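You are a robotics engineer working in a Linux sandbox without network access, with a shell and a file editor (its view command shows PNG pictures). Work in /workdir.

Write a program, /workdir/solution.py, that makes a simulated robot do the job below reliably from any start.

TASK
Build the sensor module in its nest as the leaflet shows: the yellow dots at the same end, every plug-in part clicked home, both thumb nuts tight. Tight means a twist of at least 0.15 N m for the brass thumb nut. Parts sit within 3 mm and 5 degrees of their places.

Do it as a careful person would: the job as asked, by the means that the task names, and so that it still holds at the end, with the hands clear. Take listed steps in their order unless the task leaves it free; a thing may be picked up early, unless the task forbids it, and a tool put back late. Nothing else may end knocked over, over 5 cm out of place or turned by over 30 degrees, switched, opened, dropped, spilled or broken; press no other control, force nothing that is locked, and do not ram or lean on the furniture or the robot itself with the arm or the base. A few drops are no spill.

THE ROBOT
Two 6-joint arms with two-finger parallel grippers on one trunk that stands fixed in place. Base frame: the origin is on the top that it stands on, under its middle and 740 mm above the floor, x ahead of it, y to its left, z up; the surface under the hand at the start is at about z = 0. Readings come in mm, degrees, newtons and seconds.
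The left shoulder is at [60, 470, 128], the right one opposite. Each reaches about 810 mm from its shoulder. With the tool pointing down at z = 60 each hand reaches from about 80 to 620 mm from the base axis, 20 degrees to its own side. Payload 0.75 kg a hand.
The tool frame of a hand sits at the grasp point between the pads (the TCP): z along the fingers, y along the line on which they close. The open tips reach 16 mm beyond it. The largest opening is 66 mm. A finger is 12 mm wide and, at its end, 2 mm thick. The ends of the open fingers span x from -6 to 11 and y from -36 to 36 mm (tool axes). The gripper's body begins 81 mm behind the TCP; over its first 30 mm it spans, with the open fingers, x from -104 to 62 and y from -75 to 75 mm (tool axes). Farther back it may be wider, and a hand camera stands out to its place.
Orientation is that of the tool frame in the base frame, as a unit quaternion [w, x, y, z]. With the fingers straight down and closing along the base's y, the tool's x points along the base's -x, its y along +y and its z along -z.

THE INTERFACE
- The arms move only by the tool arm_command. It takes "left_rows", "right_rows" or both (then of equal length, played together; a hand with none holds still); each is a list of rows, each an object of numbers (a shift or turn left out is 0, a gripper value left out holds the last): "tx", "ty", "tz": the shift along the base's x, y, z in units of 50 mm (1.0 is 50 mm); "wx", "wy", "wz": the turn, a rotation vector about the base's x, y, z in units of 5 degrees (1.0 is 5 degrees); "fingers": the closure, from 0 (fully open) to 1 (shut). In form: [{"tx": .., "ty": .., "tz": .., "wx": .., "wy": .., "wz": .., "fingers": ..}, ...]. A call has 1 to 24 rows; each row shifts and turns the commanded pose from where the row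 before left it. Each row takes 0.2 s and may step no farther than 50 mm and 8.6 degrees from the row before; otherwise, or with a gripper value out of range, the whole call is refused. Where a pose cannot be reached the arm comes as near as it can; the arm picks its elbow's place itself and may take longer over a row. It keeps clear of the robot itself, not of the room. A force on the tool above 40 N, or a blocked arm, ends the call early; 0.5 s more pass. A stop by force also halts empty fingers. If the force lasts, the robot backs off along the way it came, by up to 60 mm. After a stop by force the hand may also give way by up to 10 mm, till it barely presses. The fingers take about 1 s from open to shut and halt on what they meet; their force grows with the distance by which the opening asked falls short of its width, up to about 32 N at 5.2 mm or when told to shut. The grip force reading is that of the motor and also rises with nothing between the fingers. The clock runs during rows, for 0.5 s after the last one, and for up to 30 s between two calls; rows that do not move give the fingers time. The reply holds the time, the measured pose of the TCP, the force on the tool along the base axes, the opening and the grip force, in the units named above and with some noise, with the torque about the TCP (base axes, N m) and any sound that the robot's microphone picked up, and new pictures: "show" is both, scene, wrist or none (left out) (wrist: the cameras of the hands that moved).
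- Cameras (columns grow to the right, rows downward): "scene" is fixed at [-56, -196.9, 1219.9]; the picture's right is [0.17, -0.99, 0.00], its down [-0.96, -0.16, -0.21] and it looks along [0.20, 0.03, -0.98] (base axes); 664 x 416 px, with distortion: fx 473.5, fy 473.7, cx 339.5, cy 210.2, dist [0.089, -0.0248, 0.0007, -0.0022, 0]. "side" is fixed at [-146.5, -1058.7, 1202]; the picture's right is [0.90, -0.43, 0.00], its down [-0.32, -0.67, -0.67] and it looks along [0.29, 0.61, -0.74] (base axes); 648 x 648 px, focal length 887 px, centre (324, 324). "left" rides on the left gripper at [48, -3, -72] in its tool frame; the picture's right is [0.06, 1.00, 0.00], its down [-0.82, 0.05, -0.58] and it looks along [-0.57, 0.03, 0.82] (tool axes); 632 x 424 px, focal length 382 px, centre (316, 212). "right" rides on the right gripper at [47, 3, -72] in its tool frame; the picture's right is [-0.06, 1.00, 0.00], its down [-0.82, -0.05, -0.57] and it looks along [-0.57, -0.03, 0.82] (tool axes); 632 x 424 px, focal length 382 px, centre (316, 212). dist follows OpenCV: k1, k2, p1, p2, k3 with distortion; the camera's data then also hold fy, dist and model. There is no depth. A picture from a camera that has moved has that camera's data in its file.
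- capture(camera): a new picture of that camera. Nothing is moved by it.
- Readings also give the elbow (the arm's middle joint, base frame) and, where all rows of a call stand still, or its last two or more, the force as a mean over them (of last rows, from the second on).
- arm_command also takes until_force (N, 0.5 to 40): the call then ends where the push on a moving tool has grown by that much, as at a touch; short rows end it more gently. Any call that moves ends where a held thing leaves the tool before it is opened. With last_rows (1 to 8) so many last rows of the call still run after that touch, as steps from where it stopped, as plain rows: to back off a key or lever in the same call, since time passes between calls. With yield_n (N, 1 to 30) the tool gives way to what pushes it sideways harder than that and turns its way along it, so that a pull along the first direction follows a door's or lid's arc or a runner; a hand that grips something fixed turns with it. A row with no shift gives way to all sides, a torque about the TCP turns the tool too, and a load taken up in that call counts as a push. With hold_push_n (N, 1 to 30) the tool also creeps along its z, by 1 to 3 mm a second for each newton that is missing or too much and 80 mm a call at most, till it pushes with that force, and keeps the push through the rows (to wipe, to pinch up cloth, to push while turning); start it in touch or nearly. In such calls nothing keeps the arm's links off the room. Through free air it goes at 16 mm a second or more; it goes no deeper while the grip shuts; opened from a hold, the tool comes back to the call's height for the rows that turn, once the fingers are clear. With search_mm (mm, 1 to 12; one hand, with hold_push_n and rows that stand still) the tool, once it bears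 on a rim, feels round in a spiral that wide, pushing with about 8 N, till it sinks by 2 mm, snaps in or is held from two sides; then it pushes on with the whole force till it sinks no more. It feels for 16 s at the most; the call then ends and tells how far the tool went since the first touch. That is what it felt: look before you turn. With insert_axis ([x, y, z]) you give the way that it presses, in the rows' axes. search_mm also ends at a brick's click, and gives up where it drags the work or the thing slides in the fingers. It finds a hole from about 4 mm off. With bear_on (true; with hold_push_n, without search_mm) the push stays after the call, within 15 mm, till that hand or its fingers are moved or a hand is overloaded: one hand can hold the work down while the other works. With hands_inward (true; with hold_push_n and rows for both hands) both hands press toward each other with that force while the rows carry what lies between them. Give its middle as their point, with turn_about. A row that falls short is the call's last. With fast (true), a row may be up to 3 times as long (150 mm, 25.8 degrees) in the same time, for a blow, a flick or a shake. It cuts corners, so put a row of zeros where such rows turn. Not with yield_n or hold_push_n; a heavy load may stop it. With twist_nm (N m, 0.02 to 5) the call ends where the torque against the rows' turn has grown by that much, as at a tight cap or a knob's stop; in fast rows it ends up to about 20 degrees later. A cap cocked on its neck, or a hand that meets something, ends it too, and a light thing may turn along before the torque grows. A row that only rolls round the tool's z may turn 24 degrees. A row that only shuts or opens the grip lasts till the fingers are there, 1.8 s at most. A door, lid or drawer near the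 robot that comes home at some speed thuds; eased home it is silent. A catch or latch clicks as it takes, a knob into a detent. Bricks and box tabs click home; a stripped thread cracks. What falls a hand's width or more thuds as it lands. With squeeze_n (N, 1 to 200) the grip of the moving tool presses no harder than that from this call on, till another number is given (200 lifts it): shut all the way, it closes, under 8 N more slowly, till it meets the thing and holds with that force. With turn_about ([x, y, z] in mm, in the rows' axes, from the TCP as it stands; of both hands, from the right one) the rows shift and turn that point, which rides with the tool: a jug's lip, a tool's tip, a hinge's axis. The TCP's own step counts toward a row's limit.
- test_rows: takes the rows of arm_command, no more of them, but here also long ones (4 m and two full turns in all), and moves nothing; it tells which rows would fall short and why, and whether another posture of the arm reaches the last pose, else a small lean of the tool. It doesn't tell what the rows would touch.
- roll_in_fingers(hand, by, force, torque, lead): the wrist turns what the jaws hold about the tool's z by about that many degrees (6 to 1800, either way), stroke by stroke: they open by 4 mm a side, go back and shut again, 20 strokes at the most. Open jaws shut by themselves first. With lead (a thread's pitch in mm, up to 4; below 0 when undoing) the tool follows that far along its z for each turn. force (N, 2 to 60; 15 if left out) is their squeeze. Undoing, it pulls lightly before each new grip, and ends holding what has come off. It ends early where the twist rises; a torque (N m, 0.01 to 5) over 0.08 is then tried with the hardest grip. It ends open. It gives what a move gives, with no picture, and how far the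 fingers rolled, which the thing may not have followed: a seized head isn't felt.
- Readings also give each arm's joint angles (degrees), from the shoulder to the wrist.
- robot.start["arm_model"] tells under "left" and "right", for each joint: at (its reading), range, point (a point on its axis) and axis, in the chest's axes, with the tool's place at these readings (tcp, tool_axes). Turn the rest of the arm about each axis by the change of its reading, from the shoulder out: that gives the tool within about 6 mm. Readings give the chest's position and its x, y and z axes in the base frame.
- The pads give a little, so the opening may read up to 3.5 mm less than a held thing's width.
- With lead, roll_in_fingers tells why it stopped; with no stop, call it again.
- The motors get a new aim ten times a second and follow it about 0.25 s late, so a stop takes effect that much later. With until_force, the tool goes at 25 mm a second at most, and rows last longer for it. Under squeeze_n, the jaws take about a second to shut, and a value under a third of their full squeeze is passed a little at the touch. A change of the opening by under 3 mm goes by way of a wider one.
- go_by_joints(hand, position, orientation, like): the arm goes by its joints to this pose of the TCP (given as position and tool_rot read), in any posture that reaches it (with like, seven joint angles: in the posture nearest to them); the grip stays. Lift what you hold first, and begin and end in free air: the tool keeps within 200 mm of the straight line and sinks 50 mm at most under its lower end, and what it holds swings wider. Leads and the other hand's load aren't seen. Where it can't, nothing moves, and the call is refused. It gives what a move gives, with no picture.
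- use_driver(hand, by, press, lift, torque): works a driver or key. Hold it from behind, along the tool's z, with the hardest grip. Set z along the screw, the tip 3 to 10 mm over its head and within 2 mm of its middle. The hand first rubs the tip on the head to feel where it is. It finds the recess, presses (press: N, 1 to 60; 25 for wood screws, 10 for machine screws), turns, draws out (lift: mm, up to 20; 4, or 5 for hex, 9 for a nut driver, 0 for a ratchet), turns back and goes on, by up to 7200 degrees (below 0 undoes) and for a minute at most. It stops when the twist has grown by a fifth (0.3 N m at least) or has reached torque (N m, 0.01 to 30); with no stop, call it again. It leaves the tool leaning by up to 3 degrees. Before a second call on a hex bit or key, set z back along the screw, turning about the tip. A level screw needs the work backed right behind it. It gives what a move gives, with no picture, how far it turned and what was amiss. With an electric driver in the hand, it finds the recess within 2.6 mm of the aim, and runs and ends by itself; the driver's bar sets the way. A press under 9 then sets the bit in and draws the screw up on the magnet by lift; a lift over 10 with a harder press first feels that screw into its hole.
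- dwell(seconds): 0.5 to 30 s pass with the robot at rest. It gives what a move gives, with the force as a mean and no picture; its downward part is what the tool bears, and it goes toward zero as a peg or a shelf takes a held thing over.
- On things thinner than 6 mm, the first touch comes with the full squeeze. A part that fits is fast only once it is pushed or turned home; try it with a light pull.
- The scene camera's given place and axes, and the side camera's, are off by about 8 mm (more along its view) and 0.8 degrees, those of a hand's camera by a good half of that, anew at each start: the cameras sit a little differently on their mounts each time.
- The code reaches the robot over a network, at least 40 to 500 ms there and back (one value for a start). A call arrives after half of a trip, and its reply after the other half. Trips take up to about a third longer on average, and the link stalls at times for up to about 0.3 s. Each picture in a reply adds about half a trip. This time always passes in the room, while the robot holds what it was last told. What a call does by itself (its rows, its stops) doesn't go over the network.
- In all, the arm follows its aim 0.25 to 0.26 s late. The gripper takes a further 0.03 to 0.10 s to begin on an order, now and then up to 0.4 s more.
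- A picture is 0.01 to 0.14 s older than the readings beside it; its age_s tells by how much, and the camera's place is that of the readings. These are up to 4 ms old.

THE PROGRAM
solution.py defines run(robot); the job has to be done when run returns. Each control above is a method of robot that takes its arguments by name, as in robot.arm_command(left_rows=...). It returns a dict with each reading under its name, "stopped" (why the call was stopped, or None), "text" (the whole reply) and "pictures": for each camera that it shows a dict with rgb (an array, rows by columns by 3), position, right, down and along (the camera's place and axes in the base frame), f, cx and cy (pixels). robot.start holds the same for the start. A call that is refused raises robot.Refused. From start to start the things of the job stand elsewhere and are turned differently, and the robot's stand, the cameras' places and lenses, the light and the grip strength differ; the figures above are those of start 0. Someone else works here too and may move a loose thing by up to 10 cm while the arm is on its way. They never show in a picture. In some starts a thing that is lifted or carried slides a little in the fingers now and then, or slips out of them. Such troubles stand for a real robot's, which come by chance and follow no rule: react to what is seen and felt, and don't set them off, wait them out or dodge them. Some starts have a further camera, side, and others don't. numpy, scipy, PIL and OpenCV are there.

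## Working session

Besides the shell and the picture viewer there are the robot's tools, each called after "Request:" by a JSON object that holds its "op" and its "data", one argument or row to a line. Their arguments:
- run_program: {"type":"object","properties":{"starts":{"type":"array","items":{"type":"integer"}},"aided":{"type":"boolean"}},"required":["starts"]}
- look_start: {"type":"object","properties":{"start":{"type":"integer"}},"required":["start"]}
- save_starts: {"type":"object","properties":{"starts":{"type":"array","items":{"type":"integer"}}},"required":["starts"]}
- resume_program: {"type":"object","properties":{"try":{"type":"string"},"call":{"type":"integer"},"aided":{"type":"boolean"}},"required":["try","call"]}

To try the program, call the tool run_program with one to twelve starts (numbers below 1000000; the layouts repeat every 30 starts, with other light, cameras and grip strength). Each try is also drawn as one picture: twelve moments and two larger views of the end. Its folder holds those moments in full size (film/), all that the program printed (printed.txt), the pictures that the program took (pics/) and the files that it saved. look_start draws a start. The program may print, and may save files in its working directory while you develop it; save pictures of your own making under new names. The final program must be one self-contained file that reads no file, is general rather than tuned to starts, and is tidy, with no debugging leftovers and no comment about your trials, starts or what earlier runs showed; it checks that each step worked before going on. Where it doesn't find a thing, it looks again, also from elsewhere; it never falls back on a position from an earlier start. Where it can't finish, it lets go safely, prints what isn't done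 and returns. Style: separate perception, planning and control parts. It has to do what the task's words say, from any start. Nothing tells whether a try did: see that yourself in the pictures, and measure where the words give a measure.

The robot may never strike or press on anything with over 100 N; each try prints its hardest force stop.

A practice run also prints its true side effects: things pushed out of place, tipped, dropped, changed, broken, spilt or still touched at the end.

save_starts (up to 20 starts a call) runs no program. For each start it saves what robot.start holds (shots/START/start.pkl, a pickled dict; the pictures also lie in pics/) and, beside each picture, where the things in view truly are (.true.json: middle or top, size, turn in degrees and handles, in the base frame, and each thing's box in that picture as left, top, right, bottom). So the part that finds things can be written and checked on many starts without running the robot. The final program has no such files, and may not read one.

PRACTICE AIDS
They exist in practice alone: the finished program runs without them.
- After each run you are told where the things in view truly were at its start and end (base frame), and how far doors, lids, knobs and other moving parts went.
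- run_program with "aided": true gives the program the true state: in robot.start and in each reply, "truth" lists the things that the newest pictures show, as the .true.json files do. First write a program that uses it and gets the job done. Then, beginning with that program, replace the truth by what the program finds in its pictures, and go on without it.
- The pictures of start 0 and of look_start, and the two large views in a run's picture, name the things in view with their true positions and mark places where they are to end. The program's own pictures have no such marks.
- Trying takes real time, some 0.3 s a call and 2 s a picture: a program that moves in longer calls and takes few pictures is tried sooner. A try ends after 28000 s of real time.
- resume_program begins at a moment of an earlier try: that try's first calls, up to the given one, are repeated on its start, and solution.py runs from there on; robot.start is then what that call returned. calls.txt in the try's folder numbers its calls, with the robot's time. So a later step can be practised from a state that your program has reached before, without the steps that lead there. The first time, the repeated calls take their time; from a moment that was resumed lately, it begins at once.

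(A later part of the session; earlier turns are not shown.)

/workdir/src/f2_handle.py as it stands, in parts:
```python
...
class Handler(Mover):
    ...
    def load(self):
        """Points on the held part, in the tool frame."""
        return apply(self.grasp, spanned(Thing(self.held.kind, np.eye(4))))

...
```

```bash
cd /workdir && cat dev/exp_self.py; python3 - <<'P'
import pickle,re
import numpy as np
d=pickle.load(open('runs/032_start38/self.pkl','rb'))
print(len(d))
for lean,side,roll,z,rs,text in d[:400]:
    rows=re.findall(r'row (\d+): ([^;\n]*); short by ([\d.]+)',text)
    out=[]
    for n,why,s in rows:
        n=int(n)
        if n>=3 and n-3<len(rs): out.append((rs[n-3],why[-12:],float(s)))
    first=out[0] if out else None
    print(lean,side,roll,z,'first',first, 'lim',None if not first else first[0]+first[2])
P
```

```text
def run(robot):
    arm=Arm(robot,'right');arm.anchor();out=[];k=arm.kinematics;base=k.shoulder*[1,1,0]
    arm.travel([k.solve(pose(base+[300,0,200],tool_down()))])
    for lean,side in ((0,0),(-15,0),(-30,0),(0,25),(0,-25),(0,45),(15,0)):
      for roll in range(-150,180,30):
        for z in (20,60) if side==0 and lean<=0 else (25,):
            R=turn(X*side)@tool_down(0,lean)@turn(Z*roll);start=k.forward(arm.command)
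            rs=np.arange(270,90,-9.0) if lean<=0 else np.arange(330,150,-9.0)
            J=[k.solve(pose(base+[r,0,z],R),-30) for r in rs]
            fr=[start]+[k.forward(j) for j in np.linspace(arm.command,J[0],4)[1:-1]]+[pose(base+[r,0,z],R) for r in rs]
            rows=[dict(zip(ROW_KEYS,(difference(b,a)/ROW_UNITS).tolist())) for a,b in zip(fr,fr[1:])]
            try: t=robot.test_rows(right_rows=rows)['text']
            except robot.Refused as e: t='REF '+str(e)
            out.append((lean,side,roll,z,rs,t))
    pickle.dump(out,open('self.pkl','wb'));print(out[0][-1]);print(out[3][-1])
110
0 0 -150 20 first (np.float64(153.0), "robot's body", 10.0) lim 163.0
0 0 -150 60 first (np.float64(144.0), "robot's body", 8.0) lim 152.0
0 0 -120 20 first (np.float64(171.0), "robot's body", 3.0) lim 174.0
0 0 -120 60 first (np.float64(153.0), "robot's body", 11.0) lim 164.0
0 0 -90 20 first (np.float64(162.0), "robot's body", 10.0) lim 172.0
0 0 -90 60 first (np.float64(153.0), "robot's body", 12.0) lim 165.0
0 0 -60 20 first (np.float64(162.0), "robot's body", 11.0) lim 173.0
0 0 -60 60 first (np.float64(153.0), "robot's body", 9.0) lim 162.0
0 0 -30 20 first (np.float64(153.0), "robot's body", 9.0) lim 162.0
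0 0 -30 60 first (np.float64(144.0), "robot's body", 5.0) lim 149.0
0 0 0 20 first (np.float64(135.0), "robot's body", 4.0) lim 139.0
0 0 0 60 first (np.float64(117.0), "robot's body", 10.0) lim 127.0
0 0 30 20 first (np.float64(153.0), "robot's body", 11.0) lim 164.0
0 0 30 60 first (np.float64(144.0), "robot's body", 7.0) lim 151.0
0 0 60 20 first (np.float64(171.0), "robot's body", 4.0) lim 175.0
0 0 60 60 first (np.float64(153.0), "robot's body", 11.0) lim 164.0
0 0 90 20 first (np.float64(162.0), "robot's body", 9.0) lim 171.0
0 0 90 60 first (np.float64(153.0), "robot's body", 12.0) lim 165.0
0 0 120 20 first (np.float64(162.0), "robot's body", 9.0) lim 171.0
0 0 120 60 first (np.float64(153.0), "robot's body", 8.0) lim 161.0
0 0 150 20 first (np.float64(153.0), "robot's body", 8.0) lim 161.0
0 0 150 60 first (np.float64(144.0), "robot's body", 5.0) lim 149.0
-15 0 -150 20 first (np.float64(144.0), "robot's body", 5.0) lim 149.0
-15 0 -150 60 first (np.float64(135.0), "robot's body", 7.0) lim 142.0
-15 0 -120 20 first (np.float64(153.0), "robot's body", 6.0) lim 159.0
-15 0 -120 60 first (np.float64(144.0), "robot's body", 9.0) lim 153.0
-15 0 -90 20 first (np.float64(153.0), "robot's body", 5.0) lim 158.0
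-15 0 -90 60 first (np.float64(144.0), "robot's body", 9.0) lim 153.0
-15 0 -60 20 first (np.float64(153.0), "robot's body", 5.0) lim 158.0
-15 0 -60 60 first (np.float64(144.0), "robot's body", 6.0) lim 150.0
-15 0 -30 20 first (np.float64(144.0), "robot's body", 5.0) lim 149.0
-15 0 -30 60 first (np.float64(135.0), "robot's body", 7.0) lim 142.0
-15 0 0 20 first (np.float64(117.0), "robot's body", 7.0) lim 124.0
-15 0 0 60 first (np.float64(117.0), "robot's body", 8.0) lim 125.0
-15 0 30 20 first (np.float64(144.0), "robot's body", 6.0) lim 150.0
-15 0 30 60 first (np.float64(135.0), "robot's body", 8.0) lim 143.0
-15 0 60 20 first (np.float64(153.0), "robot's body", 7.0) lim 160.0
-15 0 60 60 first (np.float64(144.0), "robot's body", 10.0) lim 154.0
-15 0 90 20 first (np.float64(153.0), "robot's body", 5.0) lim 158.0
-15 0 90 60 first (np.float64(144.0), "robot's body", 9.0) lim 153.0
-15 0 120 20 first (np.float64(153.0), "robot's body", 5.0) lim 158.0
-15 0 120 60 first (np.float64(144.0), "robot's body", 7.0) lim 151.0
-15 0 150 20 first (np.float64(135.0), "robot's body", 12.0) lim 147.0
-15 0 150 60 first (np.float64(135.0), "robot's body", 5.0) lim 140.0
-30 0 -150 20 first (np.float64(126.0), "robot's body", 9.0) lim 135.0
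-30 0 -150 60 first (np.float64(126.0), "robot's body", 11.0) lim 137.0
-30 0 -120 20 first (np.float64(135.0), "robot's body", 10.0) lim 145.0
-30 0 -120 60 first (np.float64(144.0), "robot's body", 3.0) lim 147.0
-30 0 -90 20 first (np.float64(144.0), "robot's body", 3.0) lim 147.0
-30 0 -90 60 first (np.float64(144.0), "robot's body", 6.0) lim 150.0
-30 0 -60 20 first (np.float64(135.0), "robot's body", 10.0) lim 145.0
-30 0 -60 60 first (np.float64(135.0), "robot's body", 11.0) lim 146.0
-30 0 -30 20 first (np.float64(126.0), "robot's body", 11.0) lim 137.0
-30 0 -30 60 first (np.float64(135.0), "robot's body", 6.0) lim 141.0
-30 0 0 20 first (np.float64(108.0), "robot's body", 10.0) lim 118.0
-30 0 0 60 first (np.float64(117.0), "robot's body", 11.0) lim 128.0
-30 0 30 20 first (np.float64(135.0), "robot's body", 5.0) lim 140.0
-30 0 30 60 first (np.float64(135.0), "robot's body", 8.0) lim 143.0
-30 0 60 20 first (np.float64(144.0), "robot's body", 3.0) lim 147.0
-30 0 60 60 first (np.float64(144.0), "robot's body", 5.0) lim 149.0
-30 0 90 20 first (np.float64(135.0), "robot's body", 10.0) lim 145.0
-30 0 90 60 first (np.float64(144.0), "robot's body", 3.0) lim 147.0
-30 0 120 20 first (np.float64(135.0), "robot's body", 9.0) lim 144.0
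-30 0 120 60 first (np.float64(135.0), "robot's body", 11.0) lim 146.0
-30 0 150 20 first (np.float64(126.0), "robot's body", 8.0) lim 134.0
-30 0 150 60 first (np.float64(126.0), "robot's body", 9.0) lim 135.0
0 25 -150 25 first (np.float64(153.0), "robot's body", 6.0) lim 159.0
0 25 -120 25 first (np.float64(171.0), "robot's body", 9.0) lim 180.0
0 25 -90 25 first (np.float64(171.0), "robot's body", 10.0) lim 181.0
0 25 -60 25 first (np.float64(171.0), "robot's body", 6.0) lim 177.0
0 25 -30 25 first (np.float64(153.0), "robot's body", 8.0) lim 161.0
0 25 0 25 first (np.float64(126.0), "robot's body", 9.0) lim 135.0
0 25 30 25 first (np.float64(153.0), "robot's body", 6.0) lim 159.0
0 25 60 25 first (np.float64(171.0), "robot's body", 7.0) lim 178.0
0 25 90 25 first (np.float64(180.0), "robot's body", 4.0) lim 184.0
0 25 120 25 first (np.float64(171.0), "robot's body", 4.0) lim 175.0
0 25 150 25 first (np.float64(153.0), "robot's body", 6.0) lim 159.0
0 -25 -150 25 first (np.float64(153.0), "robot's body", 9.0) lim 162.0
0 -25 -120 25 first (np.float64(162.0), "robot's body", 11.0) lim 173.0
0 -25 -90 25 first (np.float64(171.0), "robot's body", 10.0) lim 181.0
0 -25 -60 25 first (np.float64(171.0), "robot's body", 6.0) lim 177.0
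0 -25 -30 25 first (np.float64(153.0), "robot's body", 5.0) lim 158.0
0 -25 0 25 first (np.float64(135.0), "robot's body", 4.0) lim 139.0
0 -25 30 25 first (np.float64(153.0), "robot's body", 10.0) lim 163.0
0 -25 60 25 first (np.float64(171.0), "robot's body", 4.0) lim 175.0
0 -25 90 25 first (np.float64(171.0), "robot's body", 5.0) lim 176.0
0 -25 120 25 first (np.float64(171.0), "robot's body", 6.0) lim 177.0
0 -25 150 25 first (np.float64(153.0), "robot's body", 3.0) lim 156.0
0 45 -150 25 first (np.float64(144.0), "robot's body", 10.0) lim 154.0
0 45 -120 25 first (np.float64(252.0), 'he shoulder)', 9.0) lim 261.0
0 45 -90 25 first (np.float64(180.0), "robot's body", 3.0) lim 183.0
0 45 -60 25 first (np.float64(171.0), "robot's body", 7.0) lim 178.0
0 45 -30 25 first (np.float64(153.0), "robot's body", 9.0) lim 162.0
0 45 0 25 first (np.float64(153.0), "robot's body", 12.0) lim 165.0
0 45 30 25 first (np.float64(144.0), "robot's body", 11.0) lim 155.0
0 45 60 25 first (np.float64(171.0), "robot's body", 5.0) lim 176.0
0 45 90 25 first (np.float64(180.0), "robot's body", 3.0) lim 183.0
0 45 120 25 first (np.float64(171.0), "robot's body", 5.0) lim 176.0
0 45 150 25 first (np.float64(153.0), "robot's body", 11.0) lim 164.0
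15 0 -150 25 first (np.float64(177.0), "robot's body", 9.0) lim 186.0
15 0 -120 25 first (np.float64(195.0), "robot's body", 9.0) lim 204.0
15 0 -90 25 first (np.float64(195.0), "robot's body", 8.0) lim 203.0
15 0 -60 25 first (np.float64(195.0), "robot's body", 5.0) lim 200.0
15 0 -30 25 first (np.float64(177.0), "robot's body", 5.0) lim 182.0
15 0 0 25 first (np.float64(177.0), "robot's body", 7.0) lim 184.0
15 0 30 25 first (np.float64(168.0), "robot's body", 8.0) lim 176.0
15 0 60 25 first (np.float64(195.0), "robot's body", 8.0) lim 203.0
15 0 90 25 first (np.float64(195.0), "robot's body", 9.0) lim 204.0
15 0 120 25 first (np.float64(195.0), "robot's body", 6.0) lim 201.0
15 0 150 25 first (np.float64(177.0), "robot's body", 8.0) lim 185.0
```

```bash
cd /workdir && cat src/b2_models.py src/c2_hand.py
```

```text
# =============================================================================
# Shapes: the things of the job. The module's x runs from the yellow dot to the far end
# =============================================================================

PLATE_TOP = 6.0
HOUSING_TOP = PLATE_TOP + 22.0
POST_TOP, STUD_TOP = HOUSING_TOP + 21.5, HOUSING_TOP + 19.6
POSTS = [(x, y) for x in (-83.0, 83.0) for y in (-15.0, 15.0)]
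STUDS = (-132.5, 132.5)
SPACER_HEIGHT, PCB, SOCKET_TOP, NOSE = 14.0, 1.6, 8.6, 6.0
EAR, THREAD_TOP, NUT_SEAT = 3.0, HOUSING_TOP + 11.0, HOUSING_TOP + 5.0
TRAY_TOP, HOLDER_TOP = 8.0, 15.0

BLACK, SLATE, STEEL, WHITE = (40, 40, 42), (64, 64, 66), (170, 170, 172), (212, 212, 207)
HOUSING_GREY, DOT, GREEN, BRASS = (140, 152, 152), (220, 182, 36), (60, 160, 90), (170, 135, 40)
SMOKY = (115, 130, 132)
CARD_COLOURS = {"red card": (185, 50, 45), "blue card": (45, 85, 190), "yellow card": (218, 178, 36)}

# kind, place along the board, outer size and colour
SOCKETS = [("plug", -66.5, 13.8, 29.5, (40, 130, 65)), ("fuse", -47.5, 8.4, 24.7, (50, 50, 52)),
           ("fuse", -28.5, 8.4, 24.7, (50, 50, 52)), ("relay", -9.5, 15.0, 29.0, (195, 195, 190)),
           ("red card", 9.5, 8.9, 28.8, (180, 45, 42)), ("blue card", 28.5, 8.9, 28.8, (45, 85, 185)),
           ("yellow card", 47.5, 8.9, 28.8, (210, 170, 30)), ("plug", 66.5, 13.8, 29.5, (40, 130, 65))]
# place on the tray and outer size
HOLDERS = [(0, 0, 28.8, 8.9), (0, 50, 24.7, 8.4), (0, 100, 28.8, 8.9), (0, 150, 29.5, 14.0),
           (60, 0, 24.7, 8.4), (60, 50, 29.5, 14.5), (60, 100, 29.5, 14.5), (60, 150, 28.8, 8.9)]


def plate_shape():
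    pieces = [box(350, 99.5, 0, PLATE_TOP, (200, 200, 203), gloss=True)]
    for end in (-1, 1):
        pieces.append(box(11, 29.4, PLATE_TOP, PLATE_TOP + 10, BLACK, end * 154.3))
        for side in (-1, 1):
            pieces += [box(34.4, 11.7, PLATE_TOP, PLATE_TOP + 10, BLACK, end * 122.6, side * 27.8),
                       cylinder(7.5, PLATE_TOP, PLATE_TOP + 3, BLACK, end * 165.1, side * 40)]
    return Solid(pieces)


def housing_shape():
    top = HOUSING_TOP
    pieces = [box(194.4, 56.6, PLATE_TOP, top, HOUSING_GREY), box(296, 41.2, PLATE_TOP, top - 0.01, HOUSING_GREY),
              box(194.4, 56.5, top, top + 0.05, (55, 55, 55)), box(189, 51.1, top, top + 0.1, HOUSING_GREY),
              cylinder(14.7, top, top + 0.05, DOT, -111.1)]
    pieces += [cylinder(3.9, top, POST_TOP, (75, 85, 90), x, y) for x, y in POSTS]
    pieces += [cylinder(5.8, top, STUD_TOP, (70, 75, 80), x, gloss=True) for x in STUDS]
    pieces += [box(17, 17, top - 19, top - 3, STEEL, x, -37.5, gloss=True, traced=False) for x in (46, 77)]
    return Solid(pieces)


def board_shape():
    pieces = [box(180, 45.8, 0, PCB, (40, 90, 52), gloss=True), cylinder(12.4, PCB, PCB + 0.05, DOT, -82.3)]
    pieces += [cylinder(5.2, PCB, PCB + 0.05, (90, 110, 130), x, y) for x, y in POSTS]
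    return Solid(pieces + [box(length, width, PCB, SOCKET_TOP, colour, x) for _, x, length, width, colour in SOCKETS])


def hood_pieces():
    return [box(194.2, 57.4, 0, 53.6, SMOKY, gloss=True), box(191.4, 54.6, 53.6, 55, SMOKY, gloss=True),
            *(box(22.6, 16.3, 55, 55.05, WHITE, x) for x in (-81.9, 81.9))]


def cover_shape():
    ears = box(296.5, 40.3, 0, EAR, (108, 128, 142), gloss=True)
    return Solid(hood_pieces() + [ears] + [cylinder(7.5, EAR, EAR + 0.05, BENCH, x) for x in STUDS])


def module_shape():
    """The housing with the cover on it."""
    pieces = [box(194.2, 56.6, PLATE_TOP, HOUSING_TOP, SMOKY), box(296.3, 40.8, PLATE_TOP, HOUSING_TOP + EAR, SMOKY)]
    pieces += [cylinder(5.6, HOUSING_TOP, STUD_TOP, (200, 200, 205), x) for x in STUDS]
    return Solid(pieces + moved(hood_pieces(), Z * HOUSING_TOP))


def tray_shape():
    pieces = [box(209, 218.6, 0, TRAY_TOP, SLATE, 74.7, 75.3)]
    pieces += [cylinder(3.5, TRAY_TOP, 16, BLACK, 112, y) for y in (0, 50, 100, 150)]
    return Solid(pieces + [box(length, width, TRAY_TOP, HOLDER_TOP, SLATE, x, y) for x, y, length, width in HOLDERS])


def card_shape(colour):
    pieces = [box(6.7, 27.7, 25, 31, colour), box(3, 27.7, 6.5, 25, colour), box(3, 23, 0, 6.5, DOT, gloss=True)]
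    for side in (-1, 1):
        pieces += [box(1.4, 10.3, 10.5, 20.7, BLACK, side * 2.2, side * 5.7),
                   box(1.8, 6.4, 12.4, 18.8, STEEL, side * 2.4, side * -7.2, gloss=True, traced=False)]
    return Solid(pieces)


def plug_shape():
    pieces = [box(13, 28, NOSE, 23, GREEN), box(7.2, 23.4, 0, NOSE, GREEN)]
    for y in (-9.6, -3.2, 3.2, 9.6):
        pieces += [cylinder(4.4, 23, 23.05, STEEL, 0, y, gloss=True), box(13.1, 4, 10, 15, (45, 50, 48), 0, y)]
    return Solid(pieces)


def leaflet_shape():
    return Solid([box(15, 420, 0, 26 * step + 26, WHITE, 15 * step + 7.5) for step in range(10)]
                 + [box(40, 420, 0, 260, WHITE, 170)])


def bored(pieces, diameter, height, colour):
    return Solid(pieces + [cylinder(diameter, z - 0.05, z + 0.05, colour) for z in (0, height)])


SHAPES = {
    "plate": plate_shape(), "housing": housing_shape(), "nest": Solid(plate_shape().pieces + housing_shape().pieces),
    "board": board_shape(), "cover": cover_shape(), "module": module_shape(), "tray": tray_shape(),
    "plug": plug_shape(),
    "relay": Solid([box(13.9, 28, 9, 31, WHITE), box(13.9, 28, NOSE, 9, BLACK), box(8, 22.6, 0, NOSE, BLACK)]),
    "fuse": Solid([box(8.7, 26, NOSE, 25, (205, 115, 35))]
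                  + [box(2, 6.2, 0, NOSE, STEEL, 0, y, gloss=True) for y in (-6.1, 6.1)]
                  + [box(2.3, 2.3, 25, 25.05, STEEL, 0, y, gloss=True) for y in (-6.1, 6.1)]),
    "nut": bored([cylinder(23.6, 6.5, 14.8, BRASS, gloss=True), cylinder(14, 0, 6.5, BRASS, gloss=True),
                  cylinder(21, 14.8, 16, BRASS, gloss=True, traced=False)], 6.6, 16, (30, 20, 10)),
    "spacer": bored([cylinder(12, 0, SPACER_HEIGHT, WHITE)], 4.5, SPACER_HEIGHT, (50, 55, 60)),
    "leaflet": leaflet_shape(),
    "mast": Solid([cylinder(102, 0, 45, (150, 152, 155))] + [cylinder(size, 0, top, BLACK, traced=False)
                                                            for size, top in ((90, 60), (70, 100), (44, 1200))]),
    "arm base": Solid([cylinder(222, 0, 6, BLACK), cylinder(136, 0, 160, BLACK), box(130, 100, 0, 65, BLACK, -130)]),
    **{kind: card_shape(colour) for kind, colour in CARD_COLOURS.items()},
}


@dataclass(eq=False)
class Thing:
    kind: str
    frame: np.ndarray
    doubt: float = 0.0
    seen_from: float = np.inf
    light: float = 1.0
    solid: Solid = None

    def __post_init__(self):
        self.solid = self.solid or SHAPES[self.kind]

    @property
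    def middle(self):
        return apply(self.frame, self.solid.middle)

    @property
    def corners(self):
        return apply(self.frame, self.solid.corners)

    def at(self, frame):
        return replace(self, frame=frame)

    def distance(self, points):
        return self.solid.distance(apply(inverse(self.frame), np.reshape(points, (-1, 3))))

    def covers(self, point):
        """Whether a point lies within the thing's outline, as seen along its own z."""
        local = apply(inverse(self.frame), point)[:2]
        return bool(((local > self.solid.low[:2]) & (local < self.solid.high[:2])).all())
# =============================================================================
# Perception: the fingers in the hand camera's picture
# =============================================================================

OPEN, TIP = 66.0, 16.0
TIP_SPAN = (-1.05, 8.75)
PAD = np.array([sum(TIP_SPAN) / 2, 0, TIP - 4.9])


def finger_corners(width, side, back):
    """The corners of a finger's cross section, `back` mm behind its tip, in the tool frame."""
    far, near = TIP_SPAN[0] - 0.366 * back, TIP_SPAN[1] + 0.2 * back
    inner, outer = width / 2 - 0.12 + 0.102 * back, width / 2 + 2.02 + 0.437 * back
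    return np.array([[x, side * y, TIP - back] for x in (far, near) for y in (inner, outer)])


def finger_outline(view, frame, width):
    points, tangents = [], []
    for side in (1, -1):
        tip, base = finger_corners(width, side, 0), finger_corners(width, side, 50)
        for begin, end, shares in ((base[0], tip[0], np.linspace(0, 0.97, 36)),
                                   (tip[0], tip[2], np.linspace(0.15, 0.85, 10)),
                                   (tip[3], base[3], np.linspace(0.03, 0.7, 30))):
            points.append(begin + shares[:, None] * (end - begin))
            tangents.append(np.tile(side * unit(end - begin), (len(shares), 1)))
    points, tangents = np.concatenate(points), np.concatenate(tangents)
    pixels = view.project(apply(frame, points))
    normals = image_normals(view, apply(frame, points), tangents @ frame[:3, :3].T)
    keep = view.sees(pixels, 6)
    steps = np.tile(contrast(np.array(BENCH, float), np.array(FINGER, float)) * [1, 0.3, 0.3, 0.3], (keep.sum(), 1))
    return Outline(points[keep], pixels[keep], normals[keep], steps, np.zeros(keep.sum(), bool), None)


def fit_mount(shot, place):
    """The camera's true pose in the tool frame, from the fingers' outline and a guess at its place there."""
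    view = shot.view_from(pose(place, shot.arm.given_mount[:3, :3]))
    fit = align(view, lambda at, _: finger_outline(view, at, shot.width), np.eye(4), (4, 3, 4, 0.3, 0.3, 0.3),
                pose(view.eye), (40, 20, 8, 4))
    fit.frame = inverse(fit.frame) @ view.frame
    return fit


def hide_fingers(view, tool, width, margin=3):
    mask = np.zeros(view.hidden.shape, np.uint8)
    for side in (1, -1):
        near, far = finger_corners(width, side, 0), finger_corners(width, side, 66)
        knuckle = [[x, side * (width / 2 + y), z] for x in (20, 33.5) for y in (5, 34) for z in (-36, -52)]
        for corners in (np.vstack([near, far]), np.vstack([knuckle, far])):
            pixels = view.project(apply(tool, corners)).clip(-5000, 5000)
            cv2.fillConvexPoly(mask, cv2.convexHull(np.round(pixels).astype(np.int32)), 1)
    view.hidden = cv2.dilate(mask, np.ones((2 * margin + 1, 2 * margin + 1), np.uint8)) > 0


def camera_frame(picture):
    axes = np.array([picture["right"], picture["down"], picture["along"]]).T
    return pose(picture["position"], Rotation.from_matrix(axes).as_matrix())


class Shot:
    """A hand camera's picture with the readings that go with it."""

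    def __init__(self, arm, picture, reading, width):
        self.arm, self.picture, self.reading, self.width = arm, picture, reading, width

    @property
    def tool(self):
        return self.arm.kinematics.forward(self.reading + self.arm.offsets)

    def view_from(self, frame):
        picture, gain = self.picture, self.arm.gain
        clipped = ((picture["rgb"].astype(np.float32) - 236) / 14).clip(0, 1)
        glare = clipped * clipped[..., :1] * (235 - 255 * gain).clip(0)
        return View(picture["rgb"] * gain + glare, frame, picture["f"], (picture["cx"], picture["cy"]))

    def view(self):
        """The picture as seen from where the camera is now believed to have been."""
        view = self.view_from(self.tool @ self.arm.mount)
        hide_fingers(view, self.tool, self.width)
        return view

    def grip_view(self):
        """The view for a small part between the fingers, which they can't hide."""
        view = self.view()
        view.hidden, view.backdrop = view.backdrop, view.hidden
        return view


def calibrate_camera(arm, shots):
    """Sets an arm's white balance from the bench's blue and its camera's mount from the fingers."""
    pixels = np.concatenate([shot.picture["rgb"][::6, ::6].reshape(-1, 3) for shot in shots]).astype(float)
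    red, green, blue = pixels.T + 1
    bench = (blue > 1.3 * red) & (green > 1.1 * red) & (blue > 1.05 * green) & (blue > 70)
    if bench.sum() > 500:
        arm.gain = (BENCH / np.median(pixels[bench], axis=0)).astype(np.float32)
    guesses = arm.given_mount[:3, 3] + list(itertools.product((0, -9, 9), repeat=3))
    rough = max((fit_mount(shot, place) for shot in shots[2:4] for place in guesses), key=lambda fit: fit.support)
    fits = sorted((fit_mount(shot, rough.frame[:3, 3]) for shot in shots), key=lambda fit: -fit.support)
    steps = [difference(fit.frame, arm.given_mount) for fit in fits[:5] if fit.support > 0.75 * fits[0].support]
    arm.mount = stepped(arm.given_mount, np.median(steps, axis=0))
```

```bash
cd /workdir && cat src/c5_parts.py src/c5b_held.py; cat dev/harness.py dev/drive.py dev/spy.py
```

```text
# =============================================================================
# Perception: the small parts
# =============================================================================

KINDS_OF_COLOUR = {"red": ("red card",), "blue": ("blue card",), "green": ("plug",),
                   "warm": ("fuse", "nut", "yellow card"), "white": ("spacer", "relay")}
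ROUND = ("spacer", "nut")
FAN = np.array([[np.cos(a), np.sin(a)] for a in np.radians(np.arange(0, 360, 15))]).T


def resting_turns(kind):
    """The ways in which a part can rest, the steadiest first: its turn, its period in yaw, and the rarity."""
    upright, side, end, head = np.eye(3), turn(Y * 90), turn(X * 90), turn(Y * 180)
    if kind == "spacer":
        return [(upright, 15, 0), (side, 180, 1)]
    if kind == "nut":
        return [(upright, 15, 0), (side, 360, 2), (turn(Y * 51), 360, 2)]
    if kind == "fuse":
        return [(side, 360, 0), (upright, 180, 5), (end, 360, 5), (head, 180, 5)]
    if kind in CARD_COLOURS:
        return [(side, 360, 1), (upright, 180, 0), (end, 360, 3), (head, 180, 3)]
    return [(upright, 180, 0), (side, 360, 1), (end, 360, 1), (head, 180, 3)]


def resting(kind, rotation, x, y, floor):
    """The pose of a part with its middle over a place and its lowest corner on a floor."""
    solid = SHAPES[kind]
    middle = rotation @ solid.middle
    return pose((x - middle[0], y - middle[1], floor - (solid.corners @ rotation[2]).min()), rotation)


def floor_under(point, things):
    return TRAY_TOP if any(t.kind == "tray" and t.distance([*point[:2], 4])[0] < 0 for t in things) else 0.0


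@dataclass
class Blob:
    colour: str
    pixels: np.ndarray
    place: np.ndarray
    floor: float
    range: float


def find_blobs(view, large):
    """Patches of a part's colour and size that none of the large things accounts for."""
    masks, blobs = colour_masks(view.smooth), []
    for colour in KINDS_OF_COLOUR:
        mask = cv2.morphologyEx((masks[colour] & ~view.hidden).astype(np.uint8), cv2.MORPH_OPEN, np.ones((2, 2), np.uint8))
        count, labels, stats, centres = cv2.connectedComponentsWithStats(
            cv2.morphologyEx(mask, cv2.MORPH_CLOSE, np.ones((5, 5), np.uint8)))
        for label in np.flatnonzero(stats[1:, 4] >= 12) + 1:
            floor = floor_under(view.at_height(centres[label], 18.0), large)
            place = view.at_height(centres[label], floor + 10.0)
            scale = view.depth(place) / view.focal
            if not (50 < stats[label, 4] * scale ** 2 < 1900 and stats[label, 2:4].max() * scale < 62):
                continue
            pixels = np.argwhere(labels == label)[:, ::-1]
            if colour == "white" and np.percentile(view.smooth[pixels[:, 1], pixels[:, 0], 0], 90) < 128:
                continue
            hiding = [thing for thing in large if thing.kind not in ("tray", "arm base")]
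            covered = cast(hiding, view.eye, view.rays(pixels[::len(pixels) // 30 + 1]))[3] >= 0
            ring = np.round(view.project(place * [1, 1, 0] + 36 * np.c_[FAN.T, 0 * FAN[0]])).astype(int)
            ring = ring[view.sees(ring)]
            ring = ring[cast(large, view.eye, view.rays(ring))[3] < 0]
            if covered.mean() < 0.6 and (floor > 0 or masks["bench"][ring[:, 1], ring[:, 0]].sum() >= 0.4 * len(ring)):
                whole = view.sees(pixels[:, None] + 2 * CUBE[::2, :2]).all()
                slant = max(angle_between(view.eye - place, Z) - 35, 0)
                blobs.append(Blob(colour, pixels, place, floor, norm(view.eye - place) + 10 * slant + 500 * (not whole)))
    return blobs


def guesses(view, blob, kind):
    """For each way of resting, the poses whose coloured outline is most like the blob: misfit, rarity and thing."""
    solid = SHAPES[kind]
    coloured = np.concatenate([hull for hull, piece in zip(solid.hulls, solid.pieces)
                               if piece.colour == solid.pieces[0].colour])
    extents = (blob.pixels @ FAN).max(0) + 0.5
    for rotation, period, rarity in resting_turns(kind):
        ranked = []
        for yaw in range(0, period, 15):
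            frame = resting(kind, turn(Z * yaw) @ rotation, *blob.place[:2], blob.floor)
            misses = extents - (view.project(apply(frame, coloured)) @ FAN).max(0)
            shift = FAN @ misses * 2 / len(misses)
            middle = apply(frame, solid.middle)
            frame = shifted(frame, view.at_height(view.project(middle) + shift, middle[2]) - middle)
            ranked.append((np.std(misses - shift @ FAN) + 0.3 * abs(misses.mean()), yaw, frame))
        ranked.sort(key=lambda entry: entry[0])
        taken = []
        for miss, yaw, frame in ranked:
            if len(taken) < max(period // 90, 1) and all(abs(wrapped(yaw - other, period)) > 50 for other in taken):
                taken.append(yaw)
                yield miss * view.depth(blob.place) / view.focal, rarity, Thing(kind, frame)


def unlikeness(view, thing, others, pixels):
    """How badly the picture agrees at these pixels with the thing being there; each face has its own shading."""
    _, colour, gloss, owner = cast([thing, *others], view.eye, view.rays(pixels))
    steps = contrast(view.smooth[pixels[:, 1], pixels[:, 0]], colour)
    faces = np.unique((colour / 12).round() @ [1, 32, 1024], return_inverse=True)[1]
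    means = np.stack([np.bincount(faces, step) for step in steps.T], 1) / np.bincount(faces)[:, None]
    leeway = np.where(owner[:, None] == 0, [0.35, 0.3, 0.2, 0.45], [0.25, 0.1, 0.1, 0.1])
    leeway[gloss, 0] = 0.7
    steps -= 0.9 * means[faces].clip(-leeway, leeway)
    return float((np.linalg.norm(steps, axis=1) - 0.08).clip(0, 0.6).mean())


def surroundings(view, middle, radius):
    size = radius * view.focal / view.depth(middle)
    steps = np.linspace(-size, size, 36)
    grid = np.stack(np.meshgrid(steps, steps), -1).reshape(-1, 2)
    pixels = np.round(grid[np.hypot(*grid.T) <= size] + view.project(middle)).astype(int)
    return pixels[view.sees(pixels)]


RESTING, LEANING = (4, 4, 0.7, 0.7, 0.7, 10), (4, 4, 4, 7, 7, 5)


def which_way_up(view, nut):
    """The pose of a nut that seems to stand upright: on its head, its dark bore shows higher above its rim."""
    heights = np.arange(10, 28, 0.5)
    discs = 2.7 * np.c_[FAN.T, 0 * FAN[0]] + heights[:, None, None] * Z
    brightness = view.colours(view.project(apply(nut.frame, discs)))[..., :2].mean((1, 2))
    if heights[brightness.argmin()] < 18.7:
        return nut.frame
    frame = nut.frame @ pose(Z * 16, turn(Y * 180))
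    rim = apply(frame, Z * 11)
    return shifted(frame, view.at_height(view.project(apply(nut.frame, Z * 11)), rim[2]) - rim)


def identify(view, blob, others, kinds=None, tries=10):
    """The part that a blob most likely is, in its likeliest pose."""
    options = sorted((guess for kind in kinds or KINDS_OF_COLOUR[blob.colour] for guess in guesses(view, blob, kind)),
                     key=lambda guess: guess[0] + 0.3 * guess[1])
    others = overlapping(view, options[0][2], others, 30)
    pixels = surroundings(view, blob.place, norm(options[0][2].solid.high - options[0][2].solid.low) / 2 + 1)
    results = []
    for miss, rarity, thing in options[:tries]:
        if miss < 2 * options[0][0] + 1.5:
            fit = fit_thing(view, thing, RESTING, others, reaches=(6, 4))
            thing = Thing(thing.kind, fit.frame)
            thing.doubt = unlikeness(view, thing, others, pixels) + 0.08 * (1 - fit.support) + 0.01 * rarity
            thing.seen_from = blob.range
            results.append(thing)
    thing = min(results, key=lambda thing: thing.doubt)
    if thing.kind == "nut" and thing.frame[2, 2] > 0.9:
        thing.frame = which_way_up(view, thing)
    return thing


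def refit(view, thing, others):
    """A part's exact pose in a near view: resting as it was, or leaning if the picture says so."""
    flat = fit_thing(view, thing, RESTING, others, reaches=(18, 9, 5, 4))
    leaning = fit_thing(view, thing.at(flat.frame), LEANING, others, reaches=(10, 6, 4))
    if leaning.support < flat.support + 0.04 or angle_between(leaning.frame[2, :3], flat.frame[2, :3]) < 3:
        return flat
    sight = thing.middle - view.eye
    sunk = thing.corners[:, 2].min() - thing.at(leaning.frame).corners[:, 2].min()
    leaning.frame = shifted(leaning.frame, sight * max(sunk, 0) / sight[2])
    return leaning
# =============================================================================
# Perception: the part in the fingers
# =============================================================================

HELD_FAST, SLID = (0.8, 0.3, 0.7, 0.5, 0.8, 0.6), (4.0, 0.4, 4.0, 2.0, 10.0, 4.0)


def edge_strength(view):
    """How strong the edges across the rows and across the columns are, whichever side is the brighter."""
    logs = np.log(cv2.GaussianBlur(view.rgb.astype(np.float32), (0, 0), 1.0) + 20)
    return np.stack([np.linalg.norm(slope, axis=2).clip(0, 0.06) for slope in np.gradient(logs, axis=(0, 1))], -1)


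class Imprint:
    """The look of a small held part, by which a later picture tells whether it has moved in the fingers."""

    SLIDES = np.array([(x, 0, z) for x in np.arange(-4, 4.1, 0.5) for z in np.arange(-4, 9.1, 1.0)])
    TURNS = np.arange(-42, 43, 3)

    def __init__(self, shot, thing):
        view = shot.grip_view()
        corners = view.project(thing.corners)
        columns, rows = (np.arange(int(low) - 4, int(high) + 5) for low, high in zip(corners.min(0), corners.max(0)))
        pixels = np.stack(np.meshgrid(columns, rows), -1)
        depth = cast([thing], view.eye, view.rays(pixels).reshape(-1, 3))[0].reshape(pixels.shape[:2])
        gap, nearest = ndimage.distance_transform_edt(np.isinf(depth), return_indices=True)
        chosen = np.random.default_rng(0).permutation(np.argwhere((gap <= 3) & view.sees(pixels)))[:1200]
        pixels, depth = pixels[tuple(chosen.T)], depth[tuple(nearest)][tuple(chosen.T)]
        self.points = apply(inverse(shot.tool), view.eye + view.rays(pixels) * depth[:, None])
        strength = edge_strength(view)[pixels[:, 1], pixels[:, 0]]
        self.strength = unit((strength - strength.mean(0)).ravel())

    def follow(self, shot):
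        """The part's slide and turn since then, in the tool frame, and how well the picture agrees with that."""
        view = shot.grip_view()
        camera, strength, options = inverse(view.frame) @ shot.tool, edge_strength(view), []
        slides = (self.SLIDES @ camera[:3, :3].T).astype(np.float32)
        lengths = np.linalg.norm(self.SLIDES, axis=1)
        for angle in self.TURNS:
            turned = pose(PAD, turn(Y * angle)) @ pose(-PAD)
            local = apply(camera @ turned, self.points).astype(np.float32) + slides[:, None]
            pixels = local[..., :2] * (view.focal / local[..., 2:]) + view.centre.astype(np.float32)
            now = cv2.remap(strength, pixels.astype(np.float32), None, cv2.INTER_LINEAR)
            likeness = unit((now - now.mean(1, keepdims=True)).reshape(len(now), -1)) @ self.strength
            liking = likeness - 0.04 * (lengths > 0) - 0.006 * lengths - 0.04 * (angle != 0) - 0.002 * abs(angle)
            best = liking.argmax()
            options.append((liking[best], shifted(turned, self.SLIDES[best]), likeness[best]))
        return max(options, key=lambda option: option[0])[1:]


def fit_in_hand(shot, thing, others):
    """Refines a held thing's pose; with a large one, the picture also tells whether it has slid or turned."""
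    pivot, view = shot.tool @ pose(PAD), shot.view() if thing.kind in LARGE else shot.grip_view()
    fast = fit_thing(view, thing, HELD_FAST, others, pivot, (8, 5, 4))
    slid = fit_thing(view, thing, SLID, others, pivot, (24, 12, 6, 4)) if thing.kind in LARGE else fast
    return slid if slid.support > fast.support + 0.07 else fast


def lean_in_socket(view, thing, others):
    """How a plugged-in part is seen to lean: the angle about its own y from the pose that it should have."""
    fit = fit_thing(view, thing, (0.3, 0.3, 0.6, 1.5, 6, 1), others, thing.frame @ pose(Z * NOSE / 2))
    return turn_vector(thing.frame[:3, :3].T @ fit.frame[:3, :3])[1] if fit.support > 0.25 else 0.0
# ---- development harness (not part of the final program)
import pickle,time,os,sys,traceback
np.set_printoptions(suppress=True,linewidth=200,precision=2)
LOG=open('log.txt','w')
def say(*a): print(*a,file=LOG,flush=True)
class Tap:
    def __init__(s,robot,n=0): s._r=robot;s.start=robot.start;s.Refused=robot.Refused;s.n=n;s.last=robot.start
    def __getstate__(s): return {'n':s.n}
    def __setstate__(s,d): s.__dict__.update(d)
    def __getattr__(s,n):
        if n.startswith('_'): raise AttributeError(n)
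        f=getattr(s._r,n)
        def g(**k):
            s.n+=1;o=f(**k);s.last=o;side=k.get('hand') or k.get('camera') or ('left' if 'left_rows' in k else 'right')
            if side not in('left','right'): side='left'
            rows=k.get(side+'_rows',[]);extra=' '.join(l for l in o['text'].split('\n') if l and not any(l.startswith(p) for p in('left joints allow','right joints allow','clock','left_','right_','chest','Pict','pict','truth')))[:260]
            say(f"#{s.n} t{o['clock']:.1f} {n[:6]} {side[0]} r{len(rows)}",{a:b for a,b in k.items() if a not in('left_rows','right_rows','show','hand','position','orientation','like','camera')} or '',np.array(o[side+'_position']).round(1),'w',o[side+'_width'],'F',np.array(o[side+'_contact_force']).round(0),*(['Mz',o[side+'_moment'][2]] if abs(o[side+'_moment'][2])>0 and len(rows)>20 and 'fingers' in rows[0] and len(rows[0])==1 else []),o['stopped'] or '',extra)
            if o.get('pictures'):
                os.makedirs('shots',exist_ok=True);pickle.dump({**o,'pictures':{c:{**p,'rgb':cv2.imencode('.png',p['rgb'])[1]} for c,p in o['pictures'].items()}},open(f'shots/{s.n}.pkl','wb'))
            return o
        return g
NPIC=[0]
def snap(view,things,tag,others=()):
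    im=cv2.resize(np.ascontiguousarray(view.rgb.clip(0,255).astype(np.uint8)[...,::-1]),None,fx=2,fy=2,interpolation=cv2.INTER_CUBIC)
    for k,t in enumerate(things):
        for u,v in (outline(view,t,[o for o in list(others)+list(things) if o is not t]).pixels+.5)*2-.5: cv2.circle(im,(int(round(u*4)),int(round(v*4))),5,[(255,0,255),(0,255,255),(0,0,255)][k%3],-1,cv2.LINE_AA,2)
    NPIC[0]+=1;name=f'v{NPIC[0]:03d}_{tag}.jpg'.replace(' ','_');cv2.imwrite(name,np.ascontiguousarray(im[::-1,::-1]),[1,85]);return name
def fmt(F): return f"{F[:3,3].round(1)} tilt{angle_between(F[:3,2],Z):.1f} yaw{heading(F[:3,0]):.1f}"
class Pk(pickle.Pickler):
    def persistent_id(s,o): return o.__name__ if isinstance(o,type) and globals().get(o.__name__) is o and o.__module__==Tap.__module__ else None
class Un(pickle.Unpickler):
    def persistent_load(s,n): return globals()[n]
def checkpoint(job,tag):
    Pk(open(f'ck_{job.robot.n}.pkl','wb')).dump(job);say('CHECKPOINT',job.robot.n,tag)
def restore(robot,path):
    job=Un(open(path,'rb')).load();tap=job.robot;tap._r=robot;tap.start=tap.last=robot.start;tap.Refused=robot.Refused;return job
def run(robot):
    S=int(os.getcwd().split('start')[-1]);cfg={};exec(open('/workdir/dev/cfg.py').read(),globals(),cfg)
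    if robot.start['clock']>0: m=restore(robot,'/workdir/runs/'+cfg['RESUME'][S]);m.steps=cfg.get('RSTEPS',lambda s,S:s)(m.steps,S);sv=lambda s:None
    else: m=Job(Tap(robot));m.steps=cfg['STEPS'](m.steps,S);sv=Job.survey
    JOB[0]=m;SOFT[0]=S in cfg.get('SOFT',());TILT[0]=cfg.get('TILT',{}).get(S,0);LIMIT[0]=cfg.get('LIMIT',4);Job.survey=lambda s:None
    try:
        sv(m)
        while m.steps:
            try: m.build()
            except LookupError as e:
                say('SKIP',m.steps[0].kind,e);print('SKIP',m.steps[0].kind,e)
                if m.steps.pop(0).kind in('board','cover'): break
        m.finish();say('DONE',f'real{time.time()-T0:.0f}')
    except Exception as e: say(traceback.format_exc());print(repr(e),'left',[s.kind for s in m.steps])
def true(job,kind,near):
    T=[t for t in job.robot.last.get('truth',[]) if kind.split()[0] in t['name'] and 'rest' not in t['name'] and 'kit' not in t['name']]
    if T: t=min(T,key=lambda t:norm(np.array(t['centre'])-near));say('  TRUE',t['centre'],'tilt',t['tilt'],'yaw',t['yaw'],t['foot_top_z'])
import resource
T0=time.time();JOB=[None];LIMIT=[4];TILT=[0];SOFT=[0]
def _spy():
    g=globals();ft=g['fit_thing']
    def note(tag,view,thing,f,others,pv):
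        d=difference(inverse(pv)@f.frame@inverse(thing.frame)@pv,np.eye(4));name=snap(view,[Thing(thing.kind,f.frame)],tag+'_'+thing.kind,[o for o in others if o is not thing])
        say('  fit',tag,thing.kind,f'sup{f.support:.2f} n{f.count}',d.round(1),name)
        pickle.dump(dict(n=JOB[0].robot.n,frame=view.frame,thing=(thing.kind,thing.frame,thing.light),others=[(o.kind,o.frame) for o in others if o is not thing],result=f.frame,pivot=pv),open('shots/'+name[:4]+'.fit','wb'))
    def fit_thing(view,thing,spread,others=(),pivot=None,reaches=(12,6,4)):
        f=ft(view,thing,spread,others,pivot,reaches);caller=sys._getframe(1).f_code.co_name
        if caller=='fit_base': caller='sight' if spread[2]==1 else 'rise'
        if caller not in('identify','locate','refit','fit_in_hand'): note(caller,view,thing,f,others,pose(thing.middle) if pivot is None else pivot)
        if caller=='confirm': true(JOB[0],thing.kind,thing.middle)
        return f
    g['fit_thing']=fit_thing;rf=g['refit'];ih=g['fit_in_hand']
    def refit(view,thing,others):
        f=rf(view,thing,others);note('refit',view,thing,f,others,pose(thing.middle));return f
    def fit_in_hand(shot,thing,others):
        f=ih(shot,thing,others);note('hand',shot.view() if thing.kind in LARGE else shot.grip_view(),thing,f,others,shot.tool@pose(PAD));return f
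    fo=Imprint.follow
    def follow(s,shot):
        M,l=fo(s,shot);d=difference(inverse(pose(PAD))@M@pose(PAD),np.eye(4));say(f'  follow l{l:.2f}',*([] if norm(d)<.01 else ['MOVED' if norm(d)>1.2 else '',d[[0,2,4]].round(1)]));return M,l
    Imprint.follow=follow;li=g['lean_in_socket']
    def lean_in_socket(view,thing,others):
        a=li(view,thing,others);say(f'  LEAN {a:.1f}');true(JOB[0],thing.kind,thing.middle);return a
    g['lean_in_socket']=lean_in_socket
    g['refit']=refit;g['fit_in_hand']=fit_in_hand;st=Arm.step
    def step(s,target,*a,**k): st(s,target,*a,**k);say('     miss',difference(s.tool,target))
    Arm.step=step;pm=g['plan_move'];tr=Arm.trace;HOME=[np.eye(4)]
    def trace(s,stations,**k): tr(s,stations,**k);say('     miss',difference(s.tool,HOME[0]),'H')
    Arm.trace=trace;en=Fitter.enter
    def enter(s,arm,home,seat):
        if TILT[0] and seat.on=='board': pv=s.bench.built_in('board').frame@seat.frame;TILT[0]*=-1;home=pv@pose(rotation=turn(Y*TILT[0]))@inverse(pv)@home
        HOME[0]=home;r=en(s,arm,home,seat);say('  ENTER',r,difference(arm.tool,home)[:3].round(1));return r
    Fitter.enter=enter;pr=Fitter.press;ca=Fitter.caught
    def press(s,arm,home):
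        if SOFT[0] and sys._getframe(1).f_code.co_name=='put_in': say('  (press skipped)');return
        HOME[0]=home;pr(s,arm,home)
    def caught(s,*a): r=ca(s,*a);say('  CAUGHT',r);return r
    Fitter.press=press;Fitter.caught=caught
    def plan_move(*a,**k):
        t=time.process_time();m=pm(*a,**k);say('  plan',m.take.key[0],*map(int,m.take.key[1:]),'final' if m.final else fmt(m.goal),f'cost{m.take.cost:.1f}+{m.give.cost:.1f} open{m.take.opening:.0f},{m.give.opening:.0f} tilt{angle_between(m.take.tool[:3,2],-Z):.0f},{angle_between(m.give.tool[:3,2],-Z):.0f} cpu{time.process_time()-t:.1f}');return m
    g['plan_move']=plan_move;fi=Job.fill;fd=Job.find;ins=Job.inspect;rc=Job.recover
    def fill(s,seat): JOB[0]=s;checkpoint(s,seat.kind);say('=====',seat.kind,f"t{s.robot.last['clock']:.0f} cpu{time.process_time():.0f} real{time.time()-T0:.0f} rss{resource.getrusage(0).ru_maxrss>>10}");NS[1]=0;fi(s,seat)
    def inspect(s,thing):
        r=ins(s,thing);a=s.active
        name=snap(a.shot().view(),[t for t in s.bench.loose if t.kind!='tray' and norm(t.middle-thing.middle)<200],'inspect_'+thing.kind)
        say('  inspected',thing.kind,r and (fmt(r.frame),round(r.doubt,2)),'was',thing.middle.round(),name);true(s,thing.kind,thing.middle);return r
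    NS=[0,0]
    def recover(s,seat):
        say('SETBACK',sys.exc_info()[1]);NS[0]+=1;NS[1]+=1
        rc(s,seat)
        if NS[0]>LIMIT[0]: raise RuntimeError('too many setbacks')
        if NS[1]>=3: raise LookupError('skip')
    Job.fill=fill;Job.inspect=inspect;Job.recover=recover
_spy()
```

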